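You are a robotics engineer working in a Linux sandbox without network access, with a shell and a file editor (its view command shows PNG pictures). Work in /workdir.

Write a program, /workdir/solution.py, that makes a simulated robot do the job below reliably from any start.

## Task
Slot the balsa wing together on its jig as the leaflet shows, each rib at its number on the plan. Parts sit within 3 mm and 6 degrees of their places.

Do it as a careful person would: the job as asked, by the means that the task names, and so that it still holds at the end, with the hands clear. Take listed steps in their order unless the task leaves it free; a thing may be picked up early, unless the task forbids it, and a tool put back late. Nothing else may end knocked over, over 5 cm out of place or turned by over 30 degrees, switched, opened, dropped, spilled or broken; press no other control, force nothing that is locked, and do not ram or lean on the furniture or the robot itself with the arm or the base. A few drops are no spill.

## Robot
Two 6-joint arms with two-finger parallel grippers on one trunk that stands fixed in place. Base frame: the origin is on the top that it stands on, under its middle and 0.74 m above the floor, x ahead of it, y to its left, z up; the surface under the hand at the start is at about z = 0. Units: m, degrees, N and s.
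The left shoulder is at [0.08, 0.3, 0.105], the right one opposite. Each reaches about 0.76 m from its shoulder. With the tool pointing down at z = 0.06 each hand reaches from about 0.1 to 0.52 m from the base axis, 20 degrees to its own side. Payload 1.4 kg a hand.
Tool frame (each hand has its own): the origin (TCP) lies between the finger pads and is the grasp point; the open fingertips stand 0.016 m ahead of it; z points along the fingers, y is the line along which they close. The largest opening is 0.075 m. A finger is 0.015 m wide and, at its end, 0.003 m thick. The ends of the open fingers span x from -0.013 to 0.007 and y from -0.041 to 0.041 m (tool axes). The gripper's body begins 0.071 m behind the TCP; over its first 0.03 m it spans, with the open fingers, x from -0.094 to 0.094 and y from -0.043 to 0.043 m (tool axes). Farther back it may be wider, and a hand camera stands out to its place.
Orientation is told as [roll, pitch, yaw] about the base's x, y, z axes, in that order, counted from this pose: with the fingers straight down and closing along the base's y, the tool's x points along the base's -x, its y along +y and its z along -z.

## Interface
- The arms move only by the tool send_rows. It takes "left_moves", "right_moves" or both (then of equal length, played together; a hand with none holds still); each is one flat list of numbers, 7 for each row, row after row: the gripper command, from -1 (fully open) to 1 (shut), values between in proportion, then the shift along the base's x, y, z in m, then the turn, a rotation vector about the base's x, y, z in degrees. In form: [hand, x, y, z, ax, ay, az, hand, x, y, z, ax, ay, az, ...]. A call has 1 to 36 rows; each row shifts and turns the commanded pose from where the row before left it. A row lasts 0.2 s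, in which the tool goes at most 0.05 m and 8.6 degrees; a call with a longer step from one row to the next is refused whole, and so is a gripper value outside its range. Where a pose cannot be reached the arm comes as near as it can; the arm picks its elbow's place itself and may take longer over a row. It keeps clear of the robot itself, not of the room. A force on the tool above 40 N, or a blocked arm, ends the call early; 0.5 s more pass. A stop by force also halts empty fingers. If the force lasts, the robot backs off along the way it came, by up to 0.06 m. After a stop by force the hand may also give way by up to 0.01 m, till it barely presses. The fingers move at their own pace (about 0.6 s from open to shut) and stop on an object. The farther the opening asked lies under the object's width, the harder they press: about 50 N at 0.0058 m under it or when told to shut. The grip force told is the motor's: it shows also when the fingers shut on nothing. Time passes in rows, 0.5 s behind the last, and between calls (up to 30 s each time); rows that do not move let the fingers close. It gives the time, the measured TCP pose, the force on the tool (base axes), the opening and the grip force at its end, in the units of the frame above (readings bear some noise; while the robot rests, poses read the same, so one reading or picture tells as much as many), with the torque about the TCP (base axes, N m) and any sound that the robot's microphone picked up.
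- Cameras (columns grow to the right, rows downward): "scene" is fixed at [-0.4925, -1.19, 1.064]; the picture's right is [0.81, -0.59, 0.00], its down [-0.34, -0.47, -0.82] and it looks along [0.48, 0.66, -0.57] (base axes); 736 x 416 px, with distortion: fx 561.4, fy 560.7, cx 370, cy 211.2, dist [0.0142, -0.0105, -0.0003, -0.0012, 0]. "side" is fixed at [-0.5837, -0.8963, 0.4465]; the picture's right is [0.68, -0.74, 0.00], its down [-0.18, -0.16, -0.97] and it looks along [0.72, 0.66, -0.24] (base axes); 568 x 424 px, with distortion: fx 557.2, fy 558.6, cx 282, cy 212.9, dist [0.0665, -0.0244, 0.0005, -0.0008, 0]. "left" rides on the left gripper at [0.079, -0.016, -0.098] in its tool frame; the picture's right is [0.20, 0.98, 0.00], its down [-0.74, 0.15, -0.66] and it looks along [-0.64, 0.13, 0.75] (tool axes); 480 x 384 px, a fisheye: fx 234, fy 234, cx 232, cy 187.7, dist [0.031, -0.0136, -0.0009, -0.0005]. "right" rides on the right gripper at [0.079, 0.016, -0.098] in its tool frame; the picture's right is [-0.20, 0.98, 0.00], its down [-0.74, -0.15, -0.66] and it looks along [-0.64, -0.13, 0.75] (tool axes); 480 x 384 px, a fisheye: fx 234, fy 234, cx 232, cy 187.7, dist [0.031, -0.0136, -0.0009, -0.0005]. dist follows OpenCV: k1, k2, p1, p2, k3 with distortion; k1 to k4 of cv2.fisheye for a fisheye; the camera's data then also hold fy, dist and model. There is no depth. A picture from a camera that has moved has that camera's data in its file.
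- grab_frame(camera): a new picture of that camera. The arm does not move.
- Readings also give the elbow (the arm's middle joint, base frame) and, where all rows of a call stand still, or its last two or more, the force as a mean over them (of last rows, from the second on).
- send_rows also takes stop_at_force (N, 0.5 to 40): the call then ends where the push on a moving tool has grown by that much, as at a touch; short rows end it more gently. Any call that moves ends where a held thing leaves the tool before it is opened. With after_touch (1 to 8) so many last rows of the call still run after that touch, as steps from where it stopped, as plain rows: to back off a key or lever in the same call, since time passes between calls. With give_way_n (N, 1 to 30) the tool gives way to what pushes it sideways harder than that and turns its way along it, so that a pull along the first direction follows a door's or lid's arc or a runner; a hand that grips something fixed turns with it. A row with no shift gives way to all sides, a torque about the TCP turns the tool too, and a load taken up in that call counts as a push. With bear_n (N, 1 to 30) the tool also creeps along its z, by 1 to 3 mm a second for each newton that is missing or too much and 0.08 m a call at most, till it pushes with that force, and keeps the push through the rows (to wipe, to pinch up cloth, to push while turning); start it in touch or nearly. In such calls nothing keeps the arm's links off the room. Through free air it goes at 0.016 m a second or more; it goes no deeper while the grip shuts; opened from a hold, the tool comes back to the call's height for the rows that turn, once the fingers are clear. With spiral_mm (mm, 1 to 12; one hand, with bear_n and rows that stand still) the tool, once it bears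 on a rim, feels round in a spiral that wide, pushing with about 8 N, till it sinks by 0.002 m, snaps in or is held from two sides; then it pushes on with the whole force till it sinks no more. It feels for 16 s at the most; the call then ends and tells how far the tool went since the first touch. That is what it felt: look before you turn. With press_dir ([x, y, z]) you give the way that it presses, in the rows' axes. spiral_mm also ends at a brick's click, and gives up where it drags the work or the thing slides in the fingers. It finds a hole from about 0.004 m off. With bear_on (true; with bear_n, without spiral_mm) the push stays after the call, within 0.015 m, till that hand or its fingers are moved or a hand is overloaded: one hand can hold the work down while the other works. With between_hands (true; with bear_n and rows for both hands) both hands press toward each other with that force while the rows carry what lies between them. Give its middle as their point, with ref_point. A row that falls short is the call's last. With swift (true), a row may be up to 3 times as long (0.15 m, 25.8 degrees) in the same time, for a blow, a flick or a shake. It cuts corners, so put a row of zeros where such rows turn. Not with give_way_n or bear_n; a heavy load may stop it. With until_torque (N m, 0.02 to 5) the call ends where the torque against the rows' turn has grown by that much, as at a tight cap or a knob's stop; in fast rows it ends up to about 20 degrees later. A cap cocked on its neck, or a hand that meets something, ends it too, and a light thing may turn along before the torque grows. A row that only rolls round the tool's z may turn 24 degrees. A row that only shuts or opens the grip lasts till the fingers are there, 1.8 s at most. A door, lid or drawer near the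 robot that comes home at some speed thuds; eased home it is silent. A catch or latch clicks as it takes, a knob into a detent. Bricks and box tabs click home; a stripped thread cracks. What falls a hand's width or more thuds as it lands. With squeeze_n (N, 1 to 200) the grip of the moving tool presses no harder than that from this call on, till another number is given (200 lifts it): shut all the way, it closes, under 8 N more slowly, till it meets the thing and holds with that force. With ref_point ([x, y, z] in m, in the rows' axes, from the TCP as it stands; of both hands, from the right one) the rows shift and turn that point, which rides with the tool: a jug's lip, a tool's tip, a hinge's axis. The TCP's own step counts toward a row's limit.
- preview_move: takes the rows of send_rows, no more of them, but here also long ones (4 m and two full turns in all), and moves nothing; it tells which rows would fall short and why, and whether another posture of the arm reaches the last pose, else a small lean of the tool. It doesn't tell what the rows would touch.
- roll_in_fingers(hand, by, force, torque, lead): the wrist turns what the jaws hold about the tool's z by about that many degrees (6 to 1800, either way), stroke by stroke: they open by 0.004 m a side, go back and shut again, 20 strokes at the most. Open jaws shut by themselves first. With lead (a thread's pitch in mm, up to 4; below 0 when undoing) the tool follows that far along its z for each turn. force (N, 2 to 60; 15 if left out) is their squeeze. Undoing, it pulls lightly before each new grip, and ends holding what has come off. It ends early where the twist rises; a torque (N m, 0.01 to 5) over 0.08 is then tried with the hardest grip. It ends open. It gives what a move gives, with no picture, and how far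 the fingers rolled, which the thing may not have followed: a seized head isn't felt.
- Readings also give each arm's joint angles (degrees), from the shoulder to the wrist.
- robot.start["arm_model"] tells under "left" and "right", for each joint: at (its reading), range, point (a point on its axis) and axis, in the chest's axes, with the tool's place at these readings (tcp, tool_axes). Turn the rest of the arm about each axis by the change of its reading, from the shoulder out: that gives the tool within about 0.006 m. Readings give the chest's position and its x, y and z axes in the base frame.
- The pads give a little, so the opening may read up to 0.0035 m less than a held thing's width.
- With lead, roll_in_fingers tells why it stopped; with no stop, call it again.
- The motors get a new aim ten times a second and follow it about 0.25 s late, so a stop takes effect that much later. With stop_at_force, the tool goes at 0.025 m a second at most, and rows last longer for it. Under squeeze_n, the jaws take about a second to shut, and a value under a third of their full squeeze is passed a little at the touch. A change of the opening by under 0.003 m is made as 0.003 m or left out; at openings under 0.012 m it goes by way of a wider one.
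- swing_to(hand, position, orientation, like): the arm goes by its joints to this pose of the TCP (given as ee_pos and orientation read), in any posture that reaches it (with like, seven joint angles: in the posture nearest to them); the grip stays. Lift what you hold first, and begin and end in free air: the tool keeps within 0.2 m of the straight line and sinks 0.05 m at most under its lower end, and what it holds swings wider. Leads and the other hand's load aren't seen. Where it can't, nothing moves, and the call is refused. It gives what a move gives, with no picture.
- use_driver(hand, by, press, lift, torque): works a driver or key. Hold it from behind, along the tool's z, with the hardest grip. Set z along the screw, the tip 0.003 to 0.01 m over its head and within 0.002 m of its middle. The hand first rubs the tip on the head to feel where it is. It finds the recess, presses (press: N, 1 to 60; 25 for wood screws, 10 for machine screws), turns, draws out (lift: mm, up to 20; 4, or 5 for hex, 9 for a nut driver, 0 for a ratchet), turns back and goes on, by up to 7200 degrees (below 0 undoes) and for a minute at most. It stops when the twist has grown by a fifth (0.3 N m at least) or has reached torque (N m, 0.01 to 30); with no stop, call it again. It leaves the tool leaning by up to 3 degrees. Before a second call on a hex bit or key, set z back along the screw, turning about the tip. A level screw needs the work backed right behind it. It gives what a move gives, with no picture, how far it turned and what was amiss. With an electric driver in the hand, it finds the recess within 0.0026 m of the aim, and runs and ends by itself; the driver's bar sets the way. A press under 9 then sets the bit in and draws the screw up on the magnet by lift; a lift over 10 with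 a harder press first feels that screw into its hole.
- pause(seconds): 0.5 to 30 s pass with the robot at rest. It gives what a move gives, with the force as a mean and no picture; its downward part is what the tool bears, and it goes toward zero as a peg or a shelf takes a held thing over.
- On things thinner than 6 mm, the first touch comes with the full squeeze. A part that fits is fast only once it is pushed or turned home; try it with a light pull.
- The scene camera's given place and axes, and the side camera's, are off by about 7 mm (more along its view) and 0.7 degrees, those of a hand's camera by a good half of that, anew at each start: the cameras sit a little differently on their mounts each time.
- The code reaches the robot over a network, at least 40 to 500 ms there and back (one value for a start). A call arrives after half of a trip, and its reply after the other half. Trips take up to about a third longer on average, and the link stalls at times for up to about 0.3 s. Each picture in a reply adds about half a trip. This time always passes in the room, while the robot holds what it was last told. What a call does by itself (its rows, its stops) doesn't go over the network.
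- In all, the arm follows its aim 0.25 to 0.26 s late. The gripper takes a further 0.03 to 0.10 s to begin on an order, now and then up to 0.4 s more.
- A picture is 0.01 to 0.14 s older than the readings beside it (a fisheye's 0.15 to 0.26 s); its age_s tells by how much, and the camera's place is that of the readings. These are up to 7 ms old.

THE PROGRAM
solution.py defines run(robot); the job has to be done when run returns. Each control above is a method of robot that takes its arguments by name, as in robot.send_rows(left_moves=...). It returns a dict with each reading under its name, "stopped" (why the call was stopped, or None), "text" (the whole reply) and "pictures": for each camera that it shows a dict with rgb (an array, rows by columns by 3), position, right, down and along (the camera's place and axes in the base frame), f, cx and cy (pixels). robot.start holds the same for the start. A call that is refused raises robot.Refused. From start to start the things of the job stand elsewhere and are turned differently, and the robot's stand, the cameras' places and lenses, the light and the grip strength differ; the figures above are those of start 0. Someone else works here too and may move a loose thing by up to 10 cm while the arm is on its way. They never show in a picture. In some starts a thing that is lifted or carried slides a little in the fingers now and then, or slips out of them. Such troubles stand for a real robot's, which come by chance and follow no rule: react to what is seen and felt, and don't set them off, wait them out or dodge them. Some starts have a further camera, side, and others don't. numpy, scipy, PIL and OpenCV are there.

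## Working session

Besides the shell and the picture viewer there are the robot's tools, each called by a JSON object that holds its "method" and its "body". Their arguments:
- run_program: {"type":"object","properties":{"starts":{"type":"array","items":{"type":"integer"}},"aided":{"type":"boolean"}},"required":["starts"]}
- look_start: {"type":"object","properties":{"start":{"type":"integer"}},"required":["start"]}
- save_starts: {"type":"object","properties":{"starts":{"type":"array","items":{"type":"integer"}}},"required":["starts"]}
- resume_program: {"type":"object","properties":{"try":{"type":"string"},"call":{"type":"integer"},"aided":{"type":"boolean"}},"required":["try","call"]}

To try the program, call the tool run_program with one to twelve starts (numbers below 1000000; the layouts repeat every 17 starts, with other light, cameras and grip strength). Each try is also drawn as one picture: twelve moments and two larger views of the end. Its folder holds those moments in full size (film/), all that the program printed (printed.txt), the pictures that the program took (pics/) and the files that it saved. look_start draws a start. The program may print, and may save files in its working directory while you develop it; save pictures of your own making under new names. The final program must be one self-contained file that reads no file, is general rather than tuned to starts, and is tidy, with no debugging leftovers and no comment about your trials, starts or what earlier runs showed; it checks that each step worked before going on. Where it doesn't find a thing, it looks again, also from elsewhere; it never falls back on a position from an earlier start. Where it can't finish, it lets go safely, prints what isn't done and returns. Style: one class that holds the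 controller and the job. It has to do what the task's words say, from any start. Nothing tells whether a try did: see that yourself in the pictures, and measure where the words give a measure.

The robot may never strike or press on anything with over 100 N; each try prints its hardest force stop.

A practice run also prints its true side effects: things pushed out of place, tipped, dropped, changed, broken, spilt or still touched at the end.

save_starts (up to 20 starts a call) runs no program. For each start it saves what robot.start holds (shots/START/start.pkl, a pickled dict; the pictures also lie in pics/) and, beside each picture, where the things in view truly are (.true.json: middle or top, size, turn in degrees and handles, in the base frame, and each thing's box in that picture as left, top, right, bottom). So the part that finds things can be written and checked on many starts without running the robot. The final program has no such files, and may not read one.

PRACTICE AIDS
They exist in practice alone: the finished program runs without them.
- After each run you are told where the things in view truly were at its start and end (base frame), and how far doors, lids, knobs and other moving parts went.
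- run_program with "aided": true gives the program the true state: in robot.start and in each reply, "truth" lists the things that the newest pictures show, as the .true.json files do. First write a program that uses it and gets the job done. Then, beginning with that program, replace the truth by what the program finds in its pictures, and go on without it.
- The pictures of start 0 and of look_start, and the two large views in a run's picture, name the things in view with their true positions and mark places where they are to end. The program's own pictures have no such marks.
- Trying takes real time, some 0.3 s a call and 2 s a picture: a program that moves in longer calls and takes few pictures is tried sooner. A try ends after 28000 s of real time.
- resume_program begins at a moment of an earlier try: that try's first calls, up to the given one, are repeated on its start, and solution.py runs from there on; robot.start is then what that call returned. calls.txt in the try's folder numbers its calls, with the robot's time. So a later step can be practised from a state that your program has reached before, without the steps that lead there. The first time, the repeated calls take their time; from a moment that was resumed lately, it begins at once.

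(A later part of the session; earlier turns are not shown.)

```bash
cd /workdir && cat src/c_vision.py
```

```text
# ------------------------------------------------------------------ vision

GAMMA = 2.2
LINEAR = (255 * ((np.arange(256) + 8) / 255) ** GAMMA).astype(np.float32)
OPPONENT = np.array([[1 / 3, 1 / 3, 1 / 3], [1.6, 0, -1.6], [1.2, -2.4, 1.2]], np.float32)


def camera_pose(picture):
    return pose_from_axes(picture["position"], [picture["right"], picture["down"], picture["along"]])


def make_lens(picture):
    """A hand camera's fisheye; the rows that show only the gripper's body are left out."""
    angles = np.linspace(0, np.pi, 2000)
    lens = Record(focal=np.array([picture["f"], picture.get("fy", picture["f"])], float), angles=angles,
                  centre=np.array([picture["cx"], picture["cy"]], float), columns=picture["rgb"].shape[1],
                  radii=angles * np.polyval([*picture["dist"][3::-1], 1], np.minimum(angles, 1.25) ** 2))
    lens.rows = int(lens.centre[1] + 0.33 * lens.focal[1])
    fine = np.stack(np.meshgrid(np.arange(2 * lens.columns), np.arange(2 * lens.rows)), -1) / 2 - 0.25
    lens.fine_rays = rays(lens, fine).reshape(-1, 3).T.astype(np.float32).copy()
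    lens.inside = np.pad((norm(fine[::2, ::2] - lens.centre) < 1.03 * lens.focal[0])[2:-2, 2:-2], 2)
    return lens


def project(lens, points):
    aside = np.hypot(points[..., 0], points[..., 1]) + 1e-12
    radius = np.interp(np.arctan2(aside, points[..., 2]), lens.angles, lens.radii)
    return points[..., :2] * (radius / aside)[..., None] * lens.focal + lens.centre


def rays(lens, pixels):
    flat = (pixels - lens.centre) / lens.focal
    angle = np.interp(norm(flat), lens.radii, lens.angles)[..., None]
    return np.concatenate([unit(flat) * np.sin(angle), np.cos(angle)], -1)


def density(light):
    return np.log(light + 0.05) / GAMMA


def lookup(image, pixels, scale=1):
    cells = ((pixels + 0.5) * scale).astype(int)
    return image[cells[..., 1].clip(0, image.shape[0] - 1), cells[..., 0].clip(0, image.shape[1] - 1)]


def resample(image, pixels):
    grid = pixels.astype(np.float32).reshape(len(pixels), -1, 2)
    values = cv2.remap(image, grid, None, cv2.INTER_CUBIC, borderMode=cv2.BORDER_REPLICATE)
    return values.reshape(pixels.shape[:-1] + image.shape[2:])


def halved(image):
    return cv2.resize(image, None, fx=0.5, fy=0.5, interpolation=cv2.INTER_AREA)


def grown(mask, reach):
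    return cv2.dilate(mask.astype(np.uint8), np.ones((2 * reach + 1,) * 2, np.uint8)) > 0


def traits(warmth, dimness):
    """How wooden, how blue and how white a colour is."""
    wood, blue = ((warmth - 0.1) / 0.2).clip(0, 1), ((-warmth - 0.15) / 0.3).clip(0, 1)
    return np.stack([wood, blue, ((0.6 - dimness) / 0.25).clip(0, 1) * (1 - wood - blue)], -1).astype(np.float32)


def blur_of(grey):
    """The blur of the strongest edges (pixels), told from how much a further blur flattens them."""
    sharp, soft = (np.hypot(*np.gradient(image)) for image in (grey, cv2.GaussianBlur(grey, (0, 0), 1.5)))
    strong = (soft > np.percentile(soft, 98)) & (soft > 0.97 * cv2.dilate(soft, None))
    return np.sqrt(np.clip(1.5 ** 2 / (np.percentile(sharp[strong] / soft[strong], 35) ** 2 - 1) - 0.5, 0.4, 4))


def make_view(picture, lens):
    light = cv2.GaussianBlur(LINEAR[picture["rgb"][:lens.rows]], (0, 0), 0.5)
    tones = density(cv2.GaussianBlur(light, (0, 0), 0.5) + 1)
    warmth, brightness = tones[..., 0] - tones[..., 2] - 0.05, tones.mean(2)
    for width in (0.25, 0.12, 0.08):
        grey = lens.inside & (abs(warmth) < width)
        warmth -= np.median(warmth[grey])
    return Record(lens=lens, light=light, blur=blur_of(light[..., 1]),
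                  traits=traits(warmth, np.percentile(brightness[grey], 97) - brightness))


def draw(view, placed, up):
    """Draw shapes (name: (shape, pose in the camera)) as the camera would see them, at twice its resolution."""
    lens = view.lens
    width, height = 2 * lens.columns, 2 * lens.rows
    drawing = Record(placed=placed, first={}, facing={})
    pieces, owners, planes, colours = [], [], [np.zeros((1, 3))], [np.array([COLOURS["mat"]])]
    for name, (shape, frame) in placed.items():
        normals = shape.normals @ frame[:3, :3].T
        depths = (normals * apply(frame, shape.centres)).sum(1)
        facing, first = depths < -1e-6, sum(map(len, planes))
        ends = 2 * project(lens, apply(frame, shape.pieces)) + 0.5
        for faces in shape.piece_faces.T:
            pieces.append(ends[facing[faces]])
            owners.append(faces[facing[faces]] + first)
        planes.append(normals / np.minimum(depths, -1e-6)[:, None])
        colours.append(shape.colours * (0.57 + 0.43 * normals @ up)[:, None])
        drawing.first[name], drawing.facing[name] = first, facing
    pieces, owners, planes, colours = map(np.concatenate, (pieces, owners, planes, colours))

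    spans = np.ceil(np.sort(pieces[:, :, 1], 1)).clip(0, height).astype(int)
    piece, index = spread(spans[:, 1] - spans[:, 0])
    row, a, b = spans[piece, 0] + index, pieces[piece, 0].T, pieces[piece, 1].T
    column = np.ceil(a[0] + (row - a[1]) * (b[0] - a[0]) / (b[1] - a[1])).clip(0, width).astype(int)
    crossings = np.sort((owners[piece] * height + row) * (width + 1) + column)
    counts = crossings[1::2] - crossings[::2]
    face, row, column = np.unravel_index(crossings[::2], (len(planes), height, width + 1))
    cells = np.arange(counts.sum()) + np.repeat(row * width + column - np.cumsum(counts) + counts, counts)
    nearness = sum(np.repeat(plane[face], counts) * ray[cells]
                   for plane, ray in zip(planes.astype(np.float32).T, lens.fine_rays))
    nearest, labels = np.zeros(width * height, np.float32), np.zeros(width * height, np.int32)
    np.maximum.at(nearest, cells, nearness)
    front = nearness >= nearest[cells]
    labels[cells[front]] = np.repeat(face.astype(np.int32), counts)[front]

    drawing.labels, drawing.nearness = labels.reshape(height, width), nearest.reshape(height, width)
    fine = np.take(LINEAR[(colours * 200).astype(int)], drawing.labels, 0)
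    drawing.light = cv2.GaussianBlur(halved(fine), (0, 0), view.blur)
    return drawing


def covered(drawing, names):
    """The share of each pixel that these things take up in a drawing."""
    own = np.zeros(1 + sum(map(len, drawing.facing.values())), np.float32)
    for name in names:
        own[drawing.first[name]:][:len(drawing.facing[name])] = 1
    return halved(own[drawing.labels])


def chosen(marks, which):
    return {key: values[which] for key, values in marks.items()}


def joined(placed_marks):
    """The marks of several things, each given with its pose, as those of one body."""
    sets = [dict(marks, point=apply(frame, marks["point"]), along=marks["along"] @ frame[:3, :3].T,
                 stretch=marks["stretch"] * 32 + index) for index, (marks, frame) in enumerate(placed_marks)]
    return {key: np.concatenate([marks[key] for marks in sets]) for key in sets[0]}


def in_picture(lens, marks, frame):
    """Where marks show, with their run along the edge and their normal across it."""
    pixels = project(lens, apply(frame, marks["point"]))
    runs = 100 * (project(lens, apply(frame, marks["point"] + marks["along"] / 100)) - pixels)
    return pixels, runs, unit(runs[:, ::-1] * [1, -1])


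def profiles(image, pixels, runs, normals, reach):
    beside = runs[:, None, None] * np.array([-0.3, 0, 0.3])[:, None, None]
    across = normals[:, None, None] * np.arange(-reach, reach + 1)[:, None]
    return resample(image, pixels[:, None, None] + beside + across).mean(1).clip(0)


def edge_marks(view, drawing, name, clear):
    """A thing's edge samples that show in the drawing, with the step of colour to be expected at each."""
    shape, frame = drawing.placed[name]
    facing = drawing.facing[name][shape.sample_faces]
    edged = facing.any(1) & (shape.sharp | ~facing.all(1) | shape.samples["printed"])
    marks = chosen(shape.samples, edged)
    pixels, runs, normals = in_picture(view.lens, marks, frame)
    sides = pixels + np.multiply.outer([-1, 1], normals * np.where(marks["printed"], 6, 0.45)[:, None])
    faces = lookup(drawing.labels, sides, 2) - drawing.first[name]
    own = (faces >= 0) & (faces < len(shape.normals))
    hidden = lookup(drawing.nearness, sides, 2) * (norm(apply(frame, marks["point"])) - 0.8 * MM) > 1
    shows = own.any(0) & ~hidden.all(0) & ~(hidden & ~own).any(0) & (faces[0] != faces[1])
    shows = np.where(marks["printed"], (faces == 1).all(0), shows) & lookup(clear, pixels) & (norm(runs) > 0.8)
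    if shows.sum() < 8:
        return None
    marks = chosen(marks, shows)
    light = profiles(drawing.light, pixels[shows], runs[shows], normals[shows], 2)
    step = light[:, 3] - light[:, 1]
    marks["jump"] = (density(light[:, 4]) - density(light[:, 0])) @ OPPONENT.T
    marks["hue"] = unit(0.35 * step @ OPPONENT.T @ OPPONENT + step)
    marks["size"] = norm(runs[shows]).clip(0, 4) / 4
    slope = np.log(((light[:, 2:] - light[:, :-2]) * marks["hue"][:, None]).sum(2).clip(0.01)).T
    bend = 2 * slope[1] - slope[0] - slope[2]
    marks["bias"] = np.where(marks["printed"], 0, 0.5 * (slope[2] - slope[0]) / bend.clip(0.02))
    distinct = marks["printed"] | ((norm(marks["jump"]) > 0.17) & (abs(marks["bias"]) < 0.7) & (bend > 0.1))
    return chosen(marks, distinct) if distinct.sum() >= 8 else None


def edge_candidates(view, marks, frame, reach):
    """Likely edges across each mark: offsets (pixels), qualities, and how a step of the pose moves the mark."""
    pixels, runs, normals = in_picture(view.lens, marks, frame)
    points = apply(frame, marks["point"])
    gains = np.stack([((project(view.lens, points + 1e-5 * axis) - pixels) * normals).sum(1) / 1e-5
                      for axis in frame[:3, :3].T], 1)
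    light = profiles(view.light, pixels, runs, normals, reach + 2)
    strength = ((light[:, 2:] - light[:, :-2]) * marks["hue"][:, None]).sum(2)
    tones = density(light) @ OPPONENT.T
    seen, wanted = tones[:, 4:] - tones[:, :-4], marks["jump"][:, None]
    shade = 0.5 * np.minimum(abs(seen[..., 1]), abs(wanted[..., 1]))
    seen[..., 0] += (wanted - seen)[..., 0].clip(-shade, shade)
    quality = (2 * (seen * wanted).sum(2) / ((seen ** 2).sum(2) + (wanted ** 2).sum(2) + 0.004)).clip(0) ** 2
    line = marks["printed"]
    if line.any():
        aside = normals[line] * (gains[line] * marks["across"][line]).sum(1)[:, None]
        red = density(view.light[..., 0]) + 2
        pair = np.array([profiles(red, pixels[line] + side * aside, runs[line], normals[line], reach + 3)
                         for side in (-1, 1)])
        ridge = (pair[..., 4:] + pair[..., :-4]) / 2 - pair[..., 2:-2]
        plain = (abs(pair[..., 4:] - pair[..., :-4]).sum(0) < 0.25) & (ridge.sum(0) < 0.65)
        strength[line] = 100 * ridge.sum(0) + 5
        quality[line] = ((ridge / 0.04).clip(0, 1).mean(0) ** 1.5 * plain)[:, 1:-1]
    strength = np.log(strength.clip(0.01))
    before, here, after = strength[:, :-2], strength[:, 1:-1], strength[:, 2:]
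    steps = np.arange(-reach, reach + 1)
    offsets = steps + 0.5 * (after - before) / (2 * here - after - before).clip(0.02) - marks["bias"][:, None]
    quality *= (here > before) & (here >= after) & (quality > 0.15)
    quality *= lookup(view.lens.inside, pixels[:, None] + normals[:, None] * steps[:, None])
    best = np.argsort(-quality, 1)[:, :2 + (reach > 4) + (reach > 12)]
    return (np.take_along_axis(offsets, best, 1), np.take_along_axis(quality, best, 1),
            np.hstack([gains, np.cross(marks["point"], gains)]))


def rough_fit(view, marks, frame, root):
    """The best of many fits begun all over the belief, as a step in units of its spread."""
    random, step = np.random.default_rng(0), np.zeros(6)
    marks = chosen(marks, random.permutation(len(marks["size"]))[:500])
    scatter = np.percentile(norm(edge_candidates(view, marks, frame, 1)[2] @ root), 97)
    for _ in range(3 if scatter > 0.5 else 0):
        reach = int(min(3 * scatter + 3, 40))
        offsets, quality, gains = edge_candidates(view, marks, nudged(frame, root @ step), reach)
        gains = (gains @ root).astype(np.float32)
        offsets = (offsets.T + gains @ step).astype(np.float32)
        quality = (quality.T * marks["size"]).astype(np.float32)
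        squares = (gains[:, :, None] * gains[:, None]).reshape(-1, 36)
        tries = np.vstack([step, 1.2 * random.normal(size=(63, 6))])
        for width in np.geomspace(max(0.6 * scatter, 1), 0.6, 9, dtype=np.float32):
            misses = (offsets - (tries.astype(np.float32) @ gains.T)[:, None]) / width
            weights = quality * np.exp(-np.minimum(misses ** 2 / 2, 30))
            scores = weights.max(1).sum(1) - (tries ** 2).sum(1) / 2
            weights /= (weights.sum(1, keepdims=True) + 0.3) * width ** 2
            tries = np.linalg.solve((weights.sum(1) @ squares).reshape(-1, 6, 6) + np.eye(6),
                                    ((weights * offsets).sum(1) @ gains)[..., None])[..., 0]
        step, earlier = tries[scores.argmax()], step
        if abs(gains @ (step - earlier)).mean() < 0.7:
            break
    return step


def fit_edges(view, marks, frame, covariance):
    """Fit a thing's pose in the camera to the picture's edges, beginning with a belief about it."""
    root = np.linalg.cholesky(covariance + 1e-13 * np.eye(6))
    step = rough_fit(view, marks, frame, root)
    stretch = np.unique(marks["stretch"], return_inverse=True)[1]
    each = np.arange(len(stretch))
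    for _ in range(2):
        offsets, quality, gains = edge_candidates(view, marks, nudged(frame, root @ step), 2)
        shared = 0.12 ** 2 + (0.05 * MM * norm(gains[:, :3])) ** 2
        offsets = offsets + (gains @ root @ step)[:, None]
        for _ in range(4):
            hits = quality / (1 + ((offsets - (gains @ root @ step)[:, None]) / 0.7) ** 2) ** 2
            hit, offset = hits.max(1) * marks["size"], offsets[each, hits.argmax(1)]
            weights = hit / (0.25 ** 2 + np.bincount(stretch, hit)[stretch] * shared)
            firmness, pull = gains.T @ (gains * weights[:, None]), gains.T @ (weights * offset)
            step = np.linalg.solve(root.T @ firmness @ root + np.eye(6), root.T @ pull)
    solid = ~marks["printed"]
    size = marks["size"][solid].sum()
    return Record(frame=nudged(frame, root @ step), firmness=firmness, pull=pull, surprise=norm(step),
                  size=size, match=hit[solid].sum() / (size + 1e-9))


def slide_scores(view, marks, frame, slides):
    """How well a stick's ends and notches agree with the picture after each of these slides along its length."""
    scores = np.zeros(len(slides))
    crosswise = marks and chosen(marks, abs(unit(marks["along"])[:, 1]) < 0.9)
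    bare = view.clear & ~grown(view.traits[..., 0] > 0.5, 2)
    for index, slide in enumerate(slides if marks and len(crosswise["size"]) else ()):
        slid = frame @ shift(y=slide)
        offsets, quality, _ = edge_candidates(view, crosswise, slid, 1)
        scores[index] = ((quality / (1 + offsets ** 2)).max(1) @ crosswise["size"]
                         - lookup(bare, project(view.lens, apply(slid, marks["point"]))) @ marks["size"] / 2)
    return scores


def bare_spots(view, drawing, name):
    """For each pixel at which a part is drawn: whether the picture shows no wood there."""
    wooden = (covered(drawing, [name]) > 0.7) & (drawing.light[..., 0] > 2 * drawing.light[..., 2])
    return ~grown(view.traits[..., 0] > 0.5, 1)[wooden & view.clear]


def fit_wood(views, shape, frame, covariance):
    """Shift and turn a shape till it lies, in all views, within wood that nothing else explains."""
    random, step, scatter = np.random.default_rng(0), np.zeros(6), np.eye(6)
    points, root = random.permutation(shape.samples["point"])[:200], np.sqrt(covariance)
    maps = [cv2.GaussianBlur(np.where(view.clear & ~view.explained, 2 * view.traits[..., 0] - 1, -0.2), (0, 0), 1.5)
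            for view in views]
    for _ in range(14):
        tries = random.multivariate_normal(step, scatter, 200)
        steps = (tries @ root)[:, None]
        clouds = apply(frame, points + steps[..., :3] + np.cross(steps[..., 3:], points))
        scores = sum(lookup(wood, project(view.lens, apply(inverse(view.camera), clouds))).mean(1)
                     for wood, view in zip(maps, views))
        best = tries[np.argsort(0.01 * norm(tries) ** 2 - scores)[:30]]
        step, scatter = best.mean(0), (best - step).T @ (best - step) / len(best)
    return nudged(frame, root @ step)


def visibility(lens, clear, camera, shape, frame):
    """How well a camera sees a shape: all of it, from near by and from its side."""
    frame = inverse(camera) @ frame
    points = apply(frame, shape.samples["point"][::5])
    side = abs(unit(apply(frame, shape.middle)) @ frame[:3, np.ptp(shape.corners, axis=0)[:2].argmin()])
    return lookup(clear, project(lens, points)).mean() ** 3 * (0.4 + min(side, 0.55)) / norm(points).mean()


# --------------------------------------------------------------- top views

def make_grid(x, y, cell):
    places = np.stack(np.meshgrid(np.arange(*x, cell), np.arange(*y, cell)), -1)
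    return Record(places=places, origin=places[0, 0], cell=cell)


def from_above(placed, grid):
    """The height and the colour of the topmost face over each cell."""
    faces = [(apply(frame, loop), colour) for shape, frame in placed
             for loop, colour, rise in zip(shape.loops, shape.colours, shape.normals @ frame[2, :3]) if rise > 0.3]
    chart = np.full(grid.places.shape[:2] + (4,), (0, *COLOURS["mat"]), np.float32)
    for loop, colour in sorted(faces, key=lambda face: face[0][:, 2].max()):
        corners = np.round((loop[:, :2] - grid.origin) / grid.cell * 16).astype(np.int32)
        cv2.fillPoly(chart, [corners], (loop[:, 2].max(), *colour), shift=4)
    return chart[..., 0].copy(), chart[..., 1:]


def mosaic(views, grid, heights):
    """The traits that the views show at these heights over the grid, and where any was seen that isn't known wood."""
    points = np.dstack([grid.places, heights])
    total, weight = np.zeros(heights.shape + (3,), np.float32), np.zeros(heights.shape, np.float32)
    for view in views:
        seen = apply(inverse(view.camera), points)
        pixels = project(view.lens, seen)
        steep = (view.camera[2, 3] - heights) / norm(seen)
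        trust = lookup(view.clear & ~view.explained, pixels) * (steep > 0.4) * steep ** 4
        total += lookup(view.traits, pixels) * trust[..., None]
        weight += trust
    return total / (weight[..., None] + 1e-9), (weight > 0).astype(np.float32)


def likely_places(placed, chart, known, grid, channels, count):
    """The level poses at which these shapes explain a mosaic better than chance does, best first."""
    half = int(max(norm(apply(frame, shape.corners)[:, :2]).max() for shape, frame in placed) / grid.cell) + 8
    span = (-(half + 1 / 3) * grid.cell, (half + 0.5) * grid.cell)
    heights, colours = from_above(placed, make_grid(span, span, grid.cell / 3))
    model = cv2.GaussianBlur(traits(np.log(colours[..., 0] / colours[..., 2]), -np.log(colours).mean(2)), (0, 0), 2)
    model, near = (1.5 * model[1::3, 1::3, channels]).clip(0, 1), grown(heights > 0, 12)[1::3, 1::3, None]
    kernels = np.dstack([2 * (model - 0.15), (0.15 ** 2 - model ** 2).sum(2)]) * near
    layers = cv2.split(np.dstack([chart[..., channels] * known[..., None], known]))
    found = []
    for yaw in np.arange(0, 360, 2 if half * grid.cell > 0.15 else 5):
        turned = cv2.warpAffine(kernels, cv2.getRotationMatrix2D((half, half), -yaw, 1), kernels.shape[:2])
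        scores = sum(cv2.filter2D(layer, -1, kernel, borderType=cv2.BORDER_CONSTANT)
                     for layer, kernel in zip(layers, cv2.split(turned)))
        for _ in range(3):
            cell = np.unravel_index(scores.argmax(), scores.shape)
            found.append((scores[cell], shift(*grid.places[cell]) @ turn(yaw=yaw)))
            scores[norm(grid.places - grid.places[cell]) < 0.03] = 0
    best = []
    for score, frame in sorted(found, key=lambda item: -item[0]):
        steps = [own_step(frame, other) for other in best]
        if score > 0 and len(best) < count and all(norm(s[:3]) > 0.03 or norm(s[3:]) > 30 * DEG for s in steps):
            best.append(frame)
    return best
```

```bash
cd /workdir && sed -n 1,380p src/d_builder.py
```

```text
# ------------------------------------------------------------- the builder

FIXTURES = ("jig", "rib rack", "stick rack")
TABLE = ((0.08, 0.72), (-0.6, 0.6))
SLACK = np.array([0.13, 0.09, 0.09, 0.12, 0.1, 0.13]) * DEG
SHAKE = np.array([0.5, 0.8, -0.8, 1.3, 1.3, 1.3]) * DEG
FULL_GAP = 75 * MM
HEADROOM = 55 * MM
SQUEEZE = 20
OPENING = 14 * MM
DETOUR = 2.5
STRETCH = np.array([0, 0, 15, 0, 0, 0]) * DEG
TRIM_STEP = np.repeat([6 * MM, 2 * DEG], 3)
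LEAN = np.array([2.5 * MM, 2.5 * MM, 0, 0, 0, 0.6 * DEG])
FREE_LANE = (-0.12, 0.23)
PLAY = (1, 0.3, 0.2), (1, 0.1, 0.2)
SLIDE = (3, 0.1, 1.2), (0.2, 2, 0.1)
SHOVE = (3, 2, 1.5), (2, 1, 1)
GRIPPER_BODY = np.array([(x, y, z) for x, z in ((-95, -50), (-45, -50), (10, -50), (60, -65), (105, -70))
                         for y in range(-45, 46, 9)]) * MM


class WingBuilder:
    """The controller and the job. A step that goes wrong raises RuntimeError and is tried anew."""

    def __init__(self, robot):
        self.robot, self.reading, self.troubles = robot, robot.start, (RuntimeError, robot.Refused)
        self.parts = make_parts()
        self.shapes = {name: part.shape for name, part in self.parts.items()}
        self.shapes.update(zip(FIXTURES, (jig_shape(), rib_rack_shape(), stick_rack_shape())))
        self.fingers = {side: finger_shape(side) for side in (-1, 1)}
        self.fine_grid, self.coarse_grid = make_grid(*TABLE, 1 * MM), make_grid(*TABLE, 4 * MM)
        unknowns = [*self.shapes, *map(" ".join, product(HANDS, ("foot", "offset", "slack", "camera")))]
        self.blocks = {name: slice(6 * index, 6 * index + 6) for index, name in enumerate(unknowns)}
        self.covariance = np.zeros((6 * len(unknowns),) * 2)
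        self.things, self.arms = {}, {}
        for hand in HANDS:
            picture, tool = robot.start["pictures"][hand], self.read_tool(hand)
            chain, mount = make_chain(robot.start, hand), inverse(tool) @ camera_pose(picture)
            self.arms[hand] = Record(chain=chain, lens=make_lens(picture), mount=mount, joints=chain.home,
                                     offset=np.zeros(6), slack=np.zeros(6), trim=np.zeros(6), command=tool,
                                     gap=FULL_GAP, parked=False)
            pivot = adjoint(shift(*chain.points[0]))
            self.believe(f"{hand} foot", None, np.eye(4), pivot @ doubt(3, (0.5, 0.8, 0)) @ pivot.T)
            self.believe(f"{hand} camera", hand, mount, doubt(3.5, 0.35))
            self.renew(f"{hand} offset", np.eye(6) * (2 * DEG) ** 2)
            self.renew(f"{hand} slack", np.diag(SLACK ** 2))
        for one, other in product(HANDS, HANDS):
            self.covariance[self.blocks[f"{one} foot"], self.blocks[f"{other} foot"]] += doubt((30, 30, 0), (0, 0, 6))

    # ---- what is known

    def renew(self, name, covariance):
        block = self.blocks[name]
        self.covariance[block], self.covariance[:, block] = 0, 0
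        self.covariance[block, block] = covariance

    def loosen(self, name, covariance):
        self.covariance[self.blocks[name], self.blocks[name]] += covariance

    def believe(self, name, parent, frame, covariance):
        """Take a thing to be at this pose in a fixture's or a hand's axes (None: the base's)."""
        self.things[name] = Record(parent=parent, frame=frame)
        self.renew(name, covariance)

    def locate(self, name):
        """A pose in the base, and the step in its own axes that a change of each unknown makes."""
        if name is None:
            return np.eye(4), np.zeros((6, len(self.covariance)))
        if name in HANDS:
            arm = self.arms[name]
            tool, jacobian = forward(arm.chain, arm.joints + arm.offset + arm.slack)
            foot, slopes = self.locate(f"{name} foot")
            slopes = adjoint(inverse(tool)) @ slopes
            for kind in ("offset", "slack"):
                slopes[:, self.blocks[f"{name} {kind}"]] = adjoint(pose(axes=tool[:3, :3].T)) @ jacobian
            return foot @ tool, slopes
        thing = self.things[name]
        parent, slopes = self.locate(thing.parent)
        slopes = adjoint(inverse(thing.frame)) @ slopes
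        slopes[:, self.blocks[name]] += np.eye(6)
        return parent @ thing.frame, slopes

    def relate(self, name, other):
        (frame, slopes), (origin, origin_slopes) = self.locate(name), self.locate(other)
        frame = inverse(origin) @ frame
        return frame, slopes - adjoint(inverse(frame)) @ origin_slopes

    def where(self, name, other=None):
        return self.relate(name, other)[0]

    def carried_by(self, parent):
        return [name for name in ORDER if name in self.things and self.things[name].parent == parent]

    def absorb(self, slopes, firmness, pull, floor):
        """One update of the filter by a fit, which is trusted no further than the floor."""
        across = self.covariance @ slopes.T
        gain = across @ np.linalg.inv(np.eye(6) + firmness @ (slopes @ across + floor))
        change = gain @ pull
        self.covariance -= gain @ firmness @ across.T
        self.covariance = (self.covariance + self.covariance.T) / 2
        for name, thing in self.things.items():
            thing.frame = nudged(thing.frame, change[self.blocks[name]])
        for hand, arm in self.arms.items():
            arm.offset += change[self.blocks[f"{hand} offset"]]
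            arm.slack += change[self.blocks[f"{hand} slack"]]

    def heights(self, without=None):
        """The height of what stands on the table, over the fine grid."""
        names = [name for name in self.shapes if name in self.things and name != without]
        return from_above([(self.shapes[name], self.where(name)) for name in names], self.fine_grid)[0]

    def obstacles(self, name):
        """The heights of all but this part, and of the room left for the leaflet that leans back behind the jig."""
        heights = self.heights(without=name)
        x, y, _ = np.moveaxis(apply(self.where(None, "jig"), np.dstack([self.fine_grid.places, heights])), -1, 0)
        return np.maximum(heights, 2 * (x - 0.245) * (abs(y) < 0.24), dtype=np.float32)

    def height_at(self, heights, points):
        return lookup(heights, (points[..., :2] - self.fine_grid.origin) / self.fine_grid.cell)

    # ---- seeing

    def sketch(self, view, trial=()):
        """Draw the fingers, the known things and those on trial (name: pose) as a view would show them."""
        base = inverse(view.camera)
        frames = dict({name: self.where(name) for name in self.shapes if name in self.things}, **dict(trial))
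        placed = {name: (self.shapes[name], base @ frame) for name, frame in frames.items()}
        for side, shape in self.fingers.items():
            placed[side] = shape, self.where(view.hand, f"{view.hand} camera") @ shift(y=side * view.gap / 2)
        drawing = draw(view, placed, base[:3, 2])
        view.clear = view.lens.inside & ~grown(covered(drawing, self.fingers) > 0, 4)
        return drawing

    def marks_of(self, view, drawing, names, frame):
        """The marks of drawn things, as those of one body with this pose in the camera."""
        found = [(edge_marks(view, drawing, name, view.lens.inside if name in self.fingers else view.clear),
                  inverse(frame) @ drawing.placed[name][1]) for name in names]
        found = [item for item in found if item[0]]
        return joined(found) if found else None

    def measure(self, view, name, marks, floor, least=0.38):
        """Fit marks that ride on a thing, and learn from the fit if it is a good one."""
        if not marks:
            return None
        frame, slopes = self.relate(name, f"{view.hand} camera")
        fit = fit_edges(view, marks, frame, slopes @ self.covariance @ slopes.T + floor)
        fit.good = fit.match > least and fit.surprise < 6 and fit.size > 8
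        if fit.good:
            self.absorb(slopes, fit.firmness, fit.pull, floor)
            view.camera = self.where(f"{view.hand} camera")
        return fit

    def track(self, view):
        camera = f"{view.hand} camera"
        held = self.carried_by(view.hand)
        fixtures = sorted((name for name in FIXTURES if name in self.things),
                          key=lambda name: norm(self.where(name, view.hand)[:3, 3]))
        drawing = self.sketch(view)
        for name in fixtures[:1]:
            marks = self.marks_of(view, drawing, [name] + self.carried_by(name), drawing.placed[name][1])
            self.measure(view, name, marks, doubt(0.3, 0.1))
            drawing = self.sketch(view)
        view.fits = {}
        if not held:
            marks = self.marks_of(view, drawing, self.fingers, self.where(view.hand, camera))
            marks = marks and chosen(marks, marks["point"][:, 2] > -45 * MM)
            view.fits[view.hand] = self.measure(view, view.hand, marks, doubt(0.4, 0.5))
        for name in fixtures + [name for name in ORDER if name in self.things]:
            if norm(drawing.placed[name][1][:3, 3]) < 0.4:
                view.fits[name] = self.measure(view, name, edge_marks(view, drawing, name, view.clear), doubt(0.1, 0.04))
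        return view

    def snap(self, hand):
        view = make_view(self.robot.grab_frame(camera=hand)["pictures"][hand], self.arms[hand].lens)
        view.hand, view.gap, view.camera = hand, self.reading[f"{hand}_finger_gap"], self.where(f"{hand} camera")
        return view

    def look(self, hand):
        return self.track(self.snap(hand))

    def try_place(self, views, members, frame, covariance):
        """Fit a group (name: pose in the group) to views from a guessed pose, without believing in it."""
        for share in (1, 0.2, 0.03):
            fits, left = [], covariance * share
            for view in views:
                drawing = self.sketch(view, {name: frame @ own for name, own in members.items()})
                seen = inverse(view.camera) @ frame
                marks = self.marks_of(view, drawing, members, seen)
                if marks:
                    fit = fit_edges(view, marks, seen, left)
                    fit.bare = bare_spots(view, drawing, list(members)[-1])
                    frame = view.camera @ fit.frame
                    left = np.linalg.inv(np.linalg.inv(left) + fit.firmness) + doubt(0.6, 0.15)
                    fits.append(fit)
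        size = sum(fit.size for fit in fits)
        return Record(frame=frame, fits=fits, size=size, match=sum(fit.size * fit.match for fit in fits) / (size + 1e-9))

    def shows(self, view, name):
        """Whether a view bears out that a part is where it is believed to be."""
        drawing = self.sketch(view)
        marks, bare = edge_marks(view, drawing, name, view.clear), bare_spots(view, drawing, name)
        fit = marks and fit_edges(view, marks, drawing.placed[name][1], doubt(0.4, 0.1))
        self.say('   shows', name, fit and round(fit.match, 2), fit and round(fit.size), bare.sum(), len(bare))
        return bool(fit and fit.match > 0.36 and fit.size > 8
                    and bare.sum() * self.parts[name].length < 16 * MM * len(bare))

    # ---- moving

    def read_tool(self, hand):
        return shift(*self.reading[f"{hand}_ee_pos"]) @ turn(*self.reading[f"{hand}_orientation"]) @ DOWN

    def send(self, hand, commands, rest=2, **options):
        """Play commanded poses, one a row, and some rows of rest."""
        arm = self.arms[hand]
        poses = [arm.command, *commands]
        poses = np.array(poses + poses[-1:] * rest)
        rows = np.insert(base_step(poses[:-1], poses[1:]) / np.repeat([1, DEG], 3), 0, 1 - 2 * arm.gap / FULL_GAP, 1)
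        for first in range(0, len(rows), 36):
            self.reading = self.robot.send_rows(**{f"{hand}_moves": rows[first:first + 36].ravel().tolist()}, **options)
            arm.command, arm.parked = poses[:first + 37][-1], False
            self.note_joints(hand)
            trouble = self.reading["stopped"] or ("out of reach" in self.reading["text"] and "a move fell short")
            if trouble:
                arm.command = moved(self.read_tool(hand), arm.trim)
                raise RuntimeError(f"the {hand} arm stopped: {trouble}")

    def note_joints(self, hand):
        """Read an arm's joints; the farther they have turned, the less is left of what was known of their slack."""
        arm, block = self.arms[hand], self.blocks[f"{hand} slack"]
        earlier, arm.joints = arm.joints, backward(arm.chain, self.read_tool(hand))[0]
        kept = 0.94 * np.exp(-abs(arm.joints - earlier).max() / (40 * DEG))
        arm.slack *= kept
        self.covariance[block] *= kept
        self.covariance[:, block] *= kept
        self.loosen(f"{hand} slack", np.diag(SLACK ** 2) * (1 - kept ** 2))
        self.loosen(f"{hand} offset", np.eye(6) * (0.01 * DEG) ** 2)

    def commands_for(self, hand, tools, shake=0):
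        """What to command so that the tool truly gets to these poses; a shake frees the joints' friction."""
        arm = self.arms[hand]
        joints = backward(arm.chain, self.where(None, f"{hand} foot") @ tools)[0] - arm.offset - arm.slack
        joints += (shake * (-1) ** np.arange(len(tools)))[:, None] * SHAKE
        return within_reach(arm.chain, np.array([moved(tool, arm.trim) for tool in forward(arm.chain, joints)[0]]))

    def move(self, hand, *tools, speed=1.0, rest=2):
        """Go through these poses on straight lines, turning the way that the wrist can."""
        arm, commands = self.arms[hand], []
        corners = np.array([arm.command, *self.commands_for(hand, tools)])
        joints, share = backward(arm.chain, corners)[0], np.linspace(0, 1, 200)[:, None]
        for start, end, first, last in zip(corners, corners[1:], joints, joints[1:]):
            frames = forward(arm.chain, first + (last - first) * share)[0]
            frames[:, :3, 3] = start[:3, 3] + (end[:3, 3] - start[:3, 3]) * share
            frames = within_reach(arm.chain, frames)
            steps = base_step(frames[:-1], frames[1:])
            rows = np.cumsum(np.maximum(norm(steps[:, :3]) / 0.035, norm(steps[:, 3:]) / (7 * DEG))) / speed
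            commands += list(frames[1:][np.searchsorted(rows, np.linspace(0, rows[-1], int(rows[-1]) + 2)[1:])])
        self.send(hand, commands, rest)

    def settle(self, hand, tool):
        """Go to a pose near by and shake the joints free of their friction."""
        self.move(hand, tool, speed=0.3, rest=0)
        self.send(hand, self.commands_for(hand, [tool] * 10, np.linspace(1.2, 0, 10)))

    def raised(self, hand, tool):
        """A pose lifted till the fingertips and what they hold clear everything on the table."""
        lows = [apply(tool @ self.things[name].frame, self.shapes[name].corners)[:, 2].min()
                for name in self.carried_by(hand)]
        return shift(z=max(0, HEADROOM - min([tool[2, 3] - FINGERTIP, *lows]))) @ tool

    def in_lane(self, hand, tool):
        """A pose shifted to where the hand and its load can turn between the robot and the leaflet."""
        jig, middle, radius = self.where("jig"), tool[:3, 3], 0.06
        for name in self.carried_by(hand):
            middle = apply(tool @ self.things[name].frame, self.shapes[name].middle)
            radius = self.parts[name].length / 2
        x = apply(inverse(jig), middle)[0]
        return pose(jig[:3, 0] * (np.clip(x, FREE_LANE[0] + radius, FREE_LANE[1] - radius) - x)) @ tool

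    def travel(self, hand, tool):
        """Go over everything to above a pose, with the other arm out of the way."""
        self.park(HANDS[hand == HANDS[0]])
        start, end = self.raised(hand, self.where(hand)), self.raised(hand, tool)
        far = "jig" in self.things and norm(base_step(start, end) / np.repeat([0.05, 15 * DEG], 3)) > 1
        self.move(hand, start, *[self.in_lane(hand, corner) for corner in (start, end) if far], end)

    def aside(self, hand, x, y, z, yaw=0):
        """A pose with the fingers down; y and yaw count toward the hand's own side."""
        side = np.sign(self.arms[hand].chain.points[0, 1])
        return shift(x, side * y, z) @ turn(yaw=side * yaw) @ DOWN

    def park(self, hand):
        if not self.arms[hand].parked:
            self.move(hand, self.raised(hand, self.where(hand)), self.aside(hand, 0.24, 0.42, 0.13, 30))
            self.arms[hand].parked = True

    def effort(self, hand, tools):
        """How awkward these poses are for an arm; infinite where it has no room to spare."""
        arm = self.arms[hand]
        joints, reached = backward(arm.chain, self.where(None, f"{hand} foot") @ tools)
        joints -= arm.offset
        spare = np.minimum(joints - arm.chain.limits[0] - STRETCH, arm.chain.limits[1] - joints).min(-1) / DEG
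        return np.where(reached & (spare > 4), (2 - spare / 6).clip(0) ** 2, np.inf)

    # ---- finding things

    def chart(self, views, heights):
        known = [name for name in ORDER if name in self.things]
        for view in views:
            view.explained = grown(covered(self.sketch(view), known) > 0, 2)
        return mosaic(views, self.coarse_grid, heights + np.zeros(self.coarse_grid.places.shape[:2]))

    def best_views(self, views, name, frame):
        return sorted(views, key=lambda view: -visibility(view.lens, view.clear, view.camera, self.shapes[name], frame))

    def inspect(self, name):
        """Bring an open hand to where its camera sees a part best."""
        shape, frame = self.shapes[name], self.where(name)
        tools = [shift(*apply(frame, shape.middle)[:2]) @ turn(yaw=yaw) @ shift(x, y, 0.09) @ DOWN
                 for x, y, yaw in product(np.arange(-0.15, 0.1, 0.04), np.arange(-0.16, 0.17, 0.04), range(-150, 151, 30))]
        tools, options = [tool for tool in tools if 0.17 < tool[0, 3] < 0.43], []
        for hand, arm in self.arms.items():
            options += [(visibility(arm.lens, arm.clear, tool @ arm.mount, shape, frame) / (4 + arm.parked + effort),
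                         hand, tool) for tool, effort in zip(tools, self.effort(hand, tools)) if effort < np.inf]
        _, hand, tool = max(options, key=lambda option: option[0])
        self.arms[hand].gap = FULL_GAP
        self.travel(hand, tool)
        return hand

    def sweep(self, hand, attempt=0):
        """Look over a hand's half of the table, from other places at each attempt."""
        views, wander = [], np.random.default_rng(attempt).uniform(-1, 1, (4, 4)) * [0.02, 0.05, 0.01, 20] * bool(attempt)
        self.arms[hand].gap = FULL_GAP
        for place in wander + [(0.27, 0.05, 0.13, 0), (0.36, 0.1, 0.1, -80), (0.35, 0.24, 0.12, -80), (0.34, 0.38, 0.12, 0)]:
            self.travel(hand, self.where(f"{hand} foot") @ self.aside(hand, *place))
            views.append(self.look(hand))
        return views

    def find_fixture(self, name, views):
        """Seek the jig, or a rack with its parts in it, in these views."""
        members = {name: np.eye(4), **RACKS.get(name, {})}
        guesses = likely_places([(self.shapes[member], frame) for member, frame in members.items()],
                                *self.chart(views, 15 * MM), self.coarse_grid, [0, 1] if name in RACKS else [1, 2], 3)
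        trials = [self.try_place(self.best_views(views, name, frame)[:1], members, frame, doubt(7, 2))
                  for frame in guesses]
        self.say(name, [(round(t.match, 2), round(t.size), (t.frame[:3, 3] * 1e3).round()) for t in trials])
        trials = [trial for trial in trials if trial.match > (0.2 if name in RACKS else 0.5) and trial.size > 100]
        best = max(trials, key=lambda trial: trial.size * (trial.match - 0.15), default=None)
        if best and name not in self.things:
            level = shift(*best.frame[:2, 3]) @ turn(yaw=np.arctan2(best.frame[1, 0], best.frame[0, 0]) / DEG)
            self.believe(name, None, level, doubt((2, 2, 0.2), (0.05, 0.05, 0.7)) * (name in RACKS))
            for member, frame in RACKS.get(name, {}).items():
                self.believe(member, name, frame, part_doubt(self.parts[member], *PLAY))
        return best

    def calibrate(self, hand):
        """Find the jig, by which all places are reckoned, and learn an arm's errors from looks at it."""
        arm = self.arms[hand]
        for x, y in ((0.26, 0.06), (0.24, -0.02), (0.26, 0.2), (0.34, 0.1), (0.2, 0.1), (0.3, 0.35)):
            self.travel(hand, self.aside(hand, x, y, 0.12))
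            view = self.snap(hand)
            trial = self.find_fixture("jig", [view])
            if trial:
                break
        else:
            raise RuntimeError("the jig isn't to be seen")
        fit, arm.clear = trial.fits[0], view.clear
        for floor in (doubt(6, 2), doubt(2, 0.6), doubt(0.7, 0.2)):
            frame, slopes = self.relate("jig", f"{hand} camera")
            self.absorb(slopes, fit.firmness, fit.firmness @ own_step(frame, fit.frame), floor)
        for *place, gap in ((0, 0.08, 0.07, 0, 20), (0.04, 0.04, 0.08, -45, 50), (0.04, 0.05, 0.11, -90, 20)):
            arm.gap = gap * MM
            self.travel(hand, self.where("jig") @ self.aside(hand, *place))
            self.look(hand)

    def number_ribs(self, views):
        """Tell the ribs in the rack apart by where their tails end. Gives those that aren't among them."""
        reach, wood, looks = np.arange(66, 110, 0.5), 0, 0
        line = np.stack(np.broadcast_arrays(reach, np.arange(-2, 3)[:, None], 7), -1) * MM
        for view in views:
```

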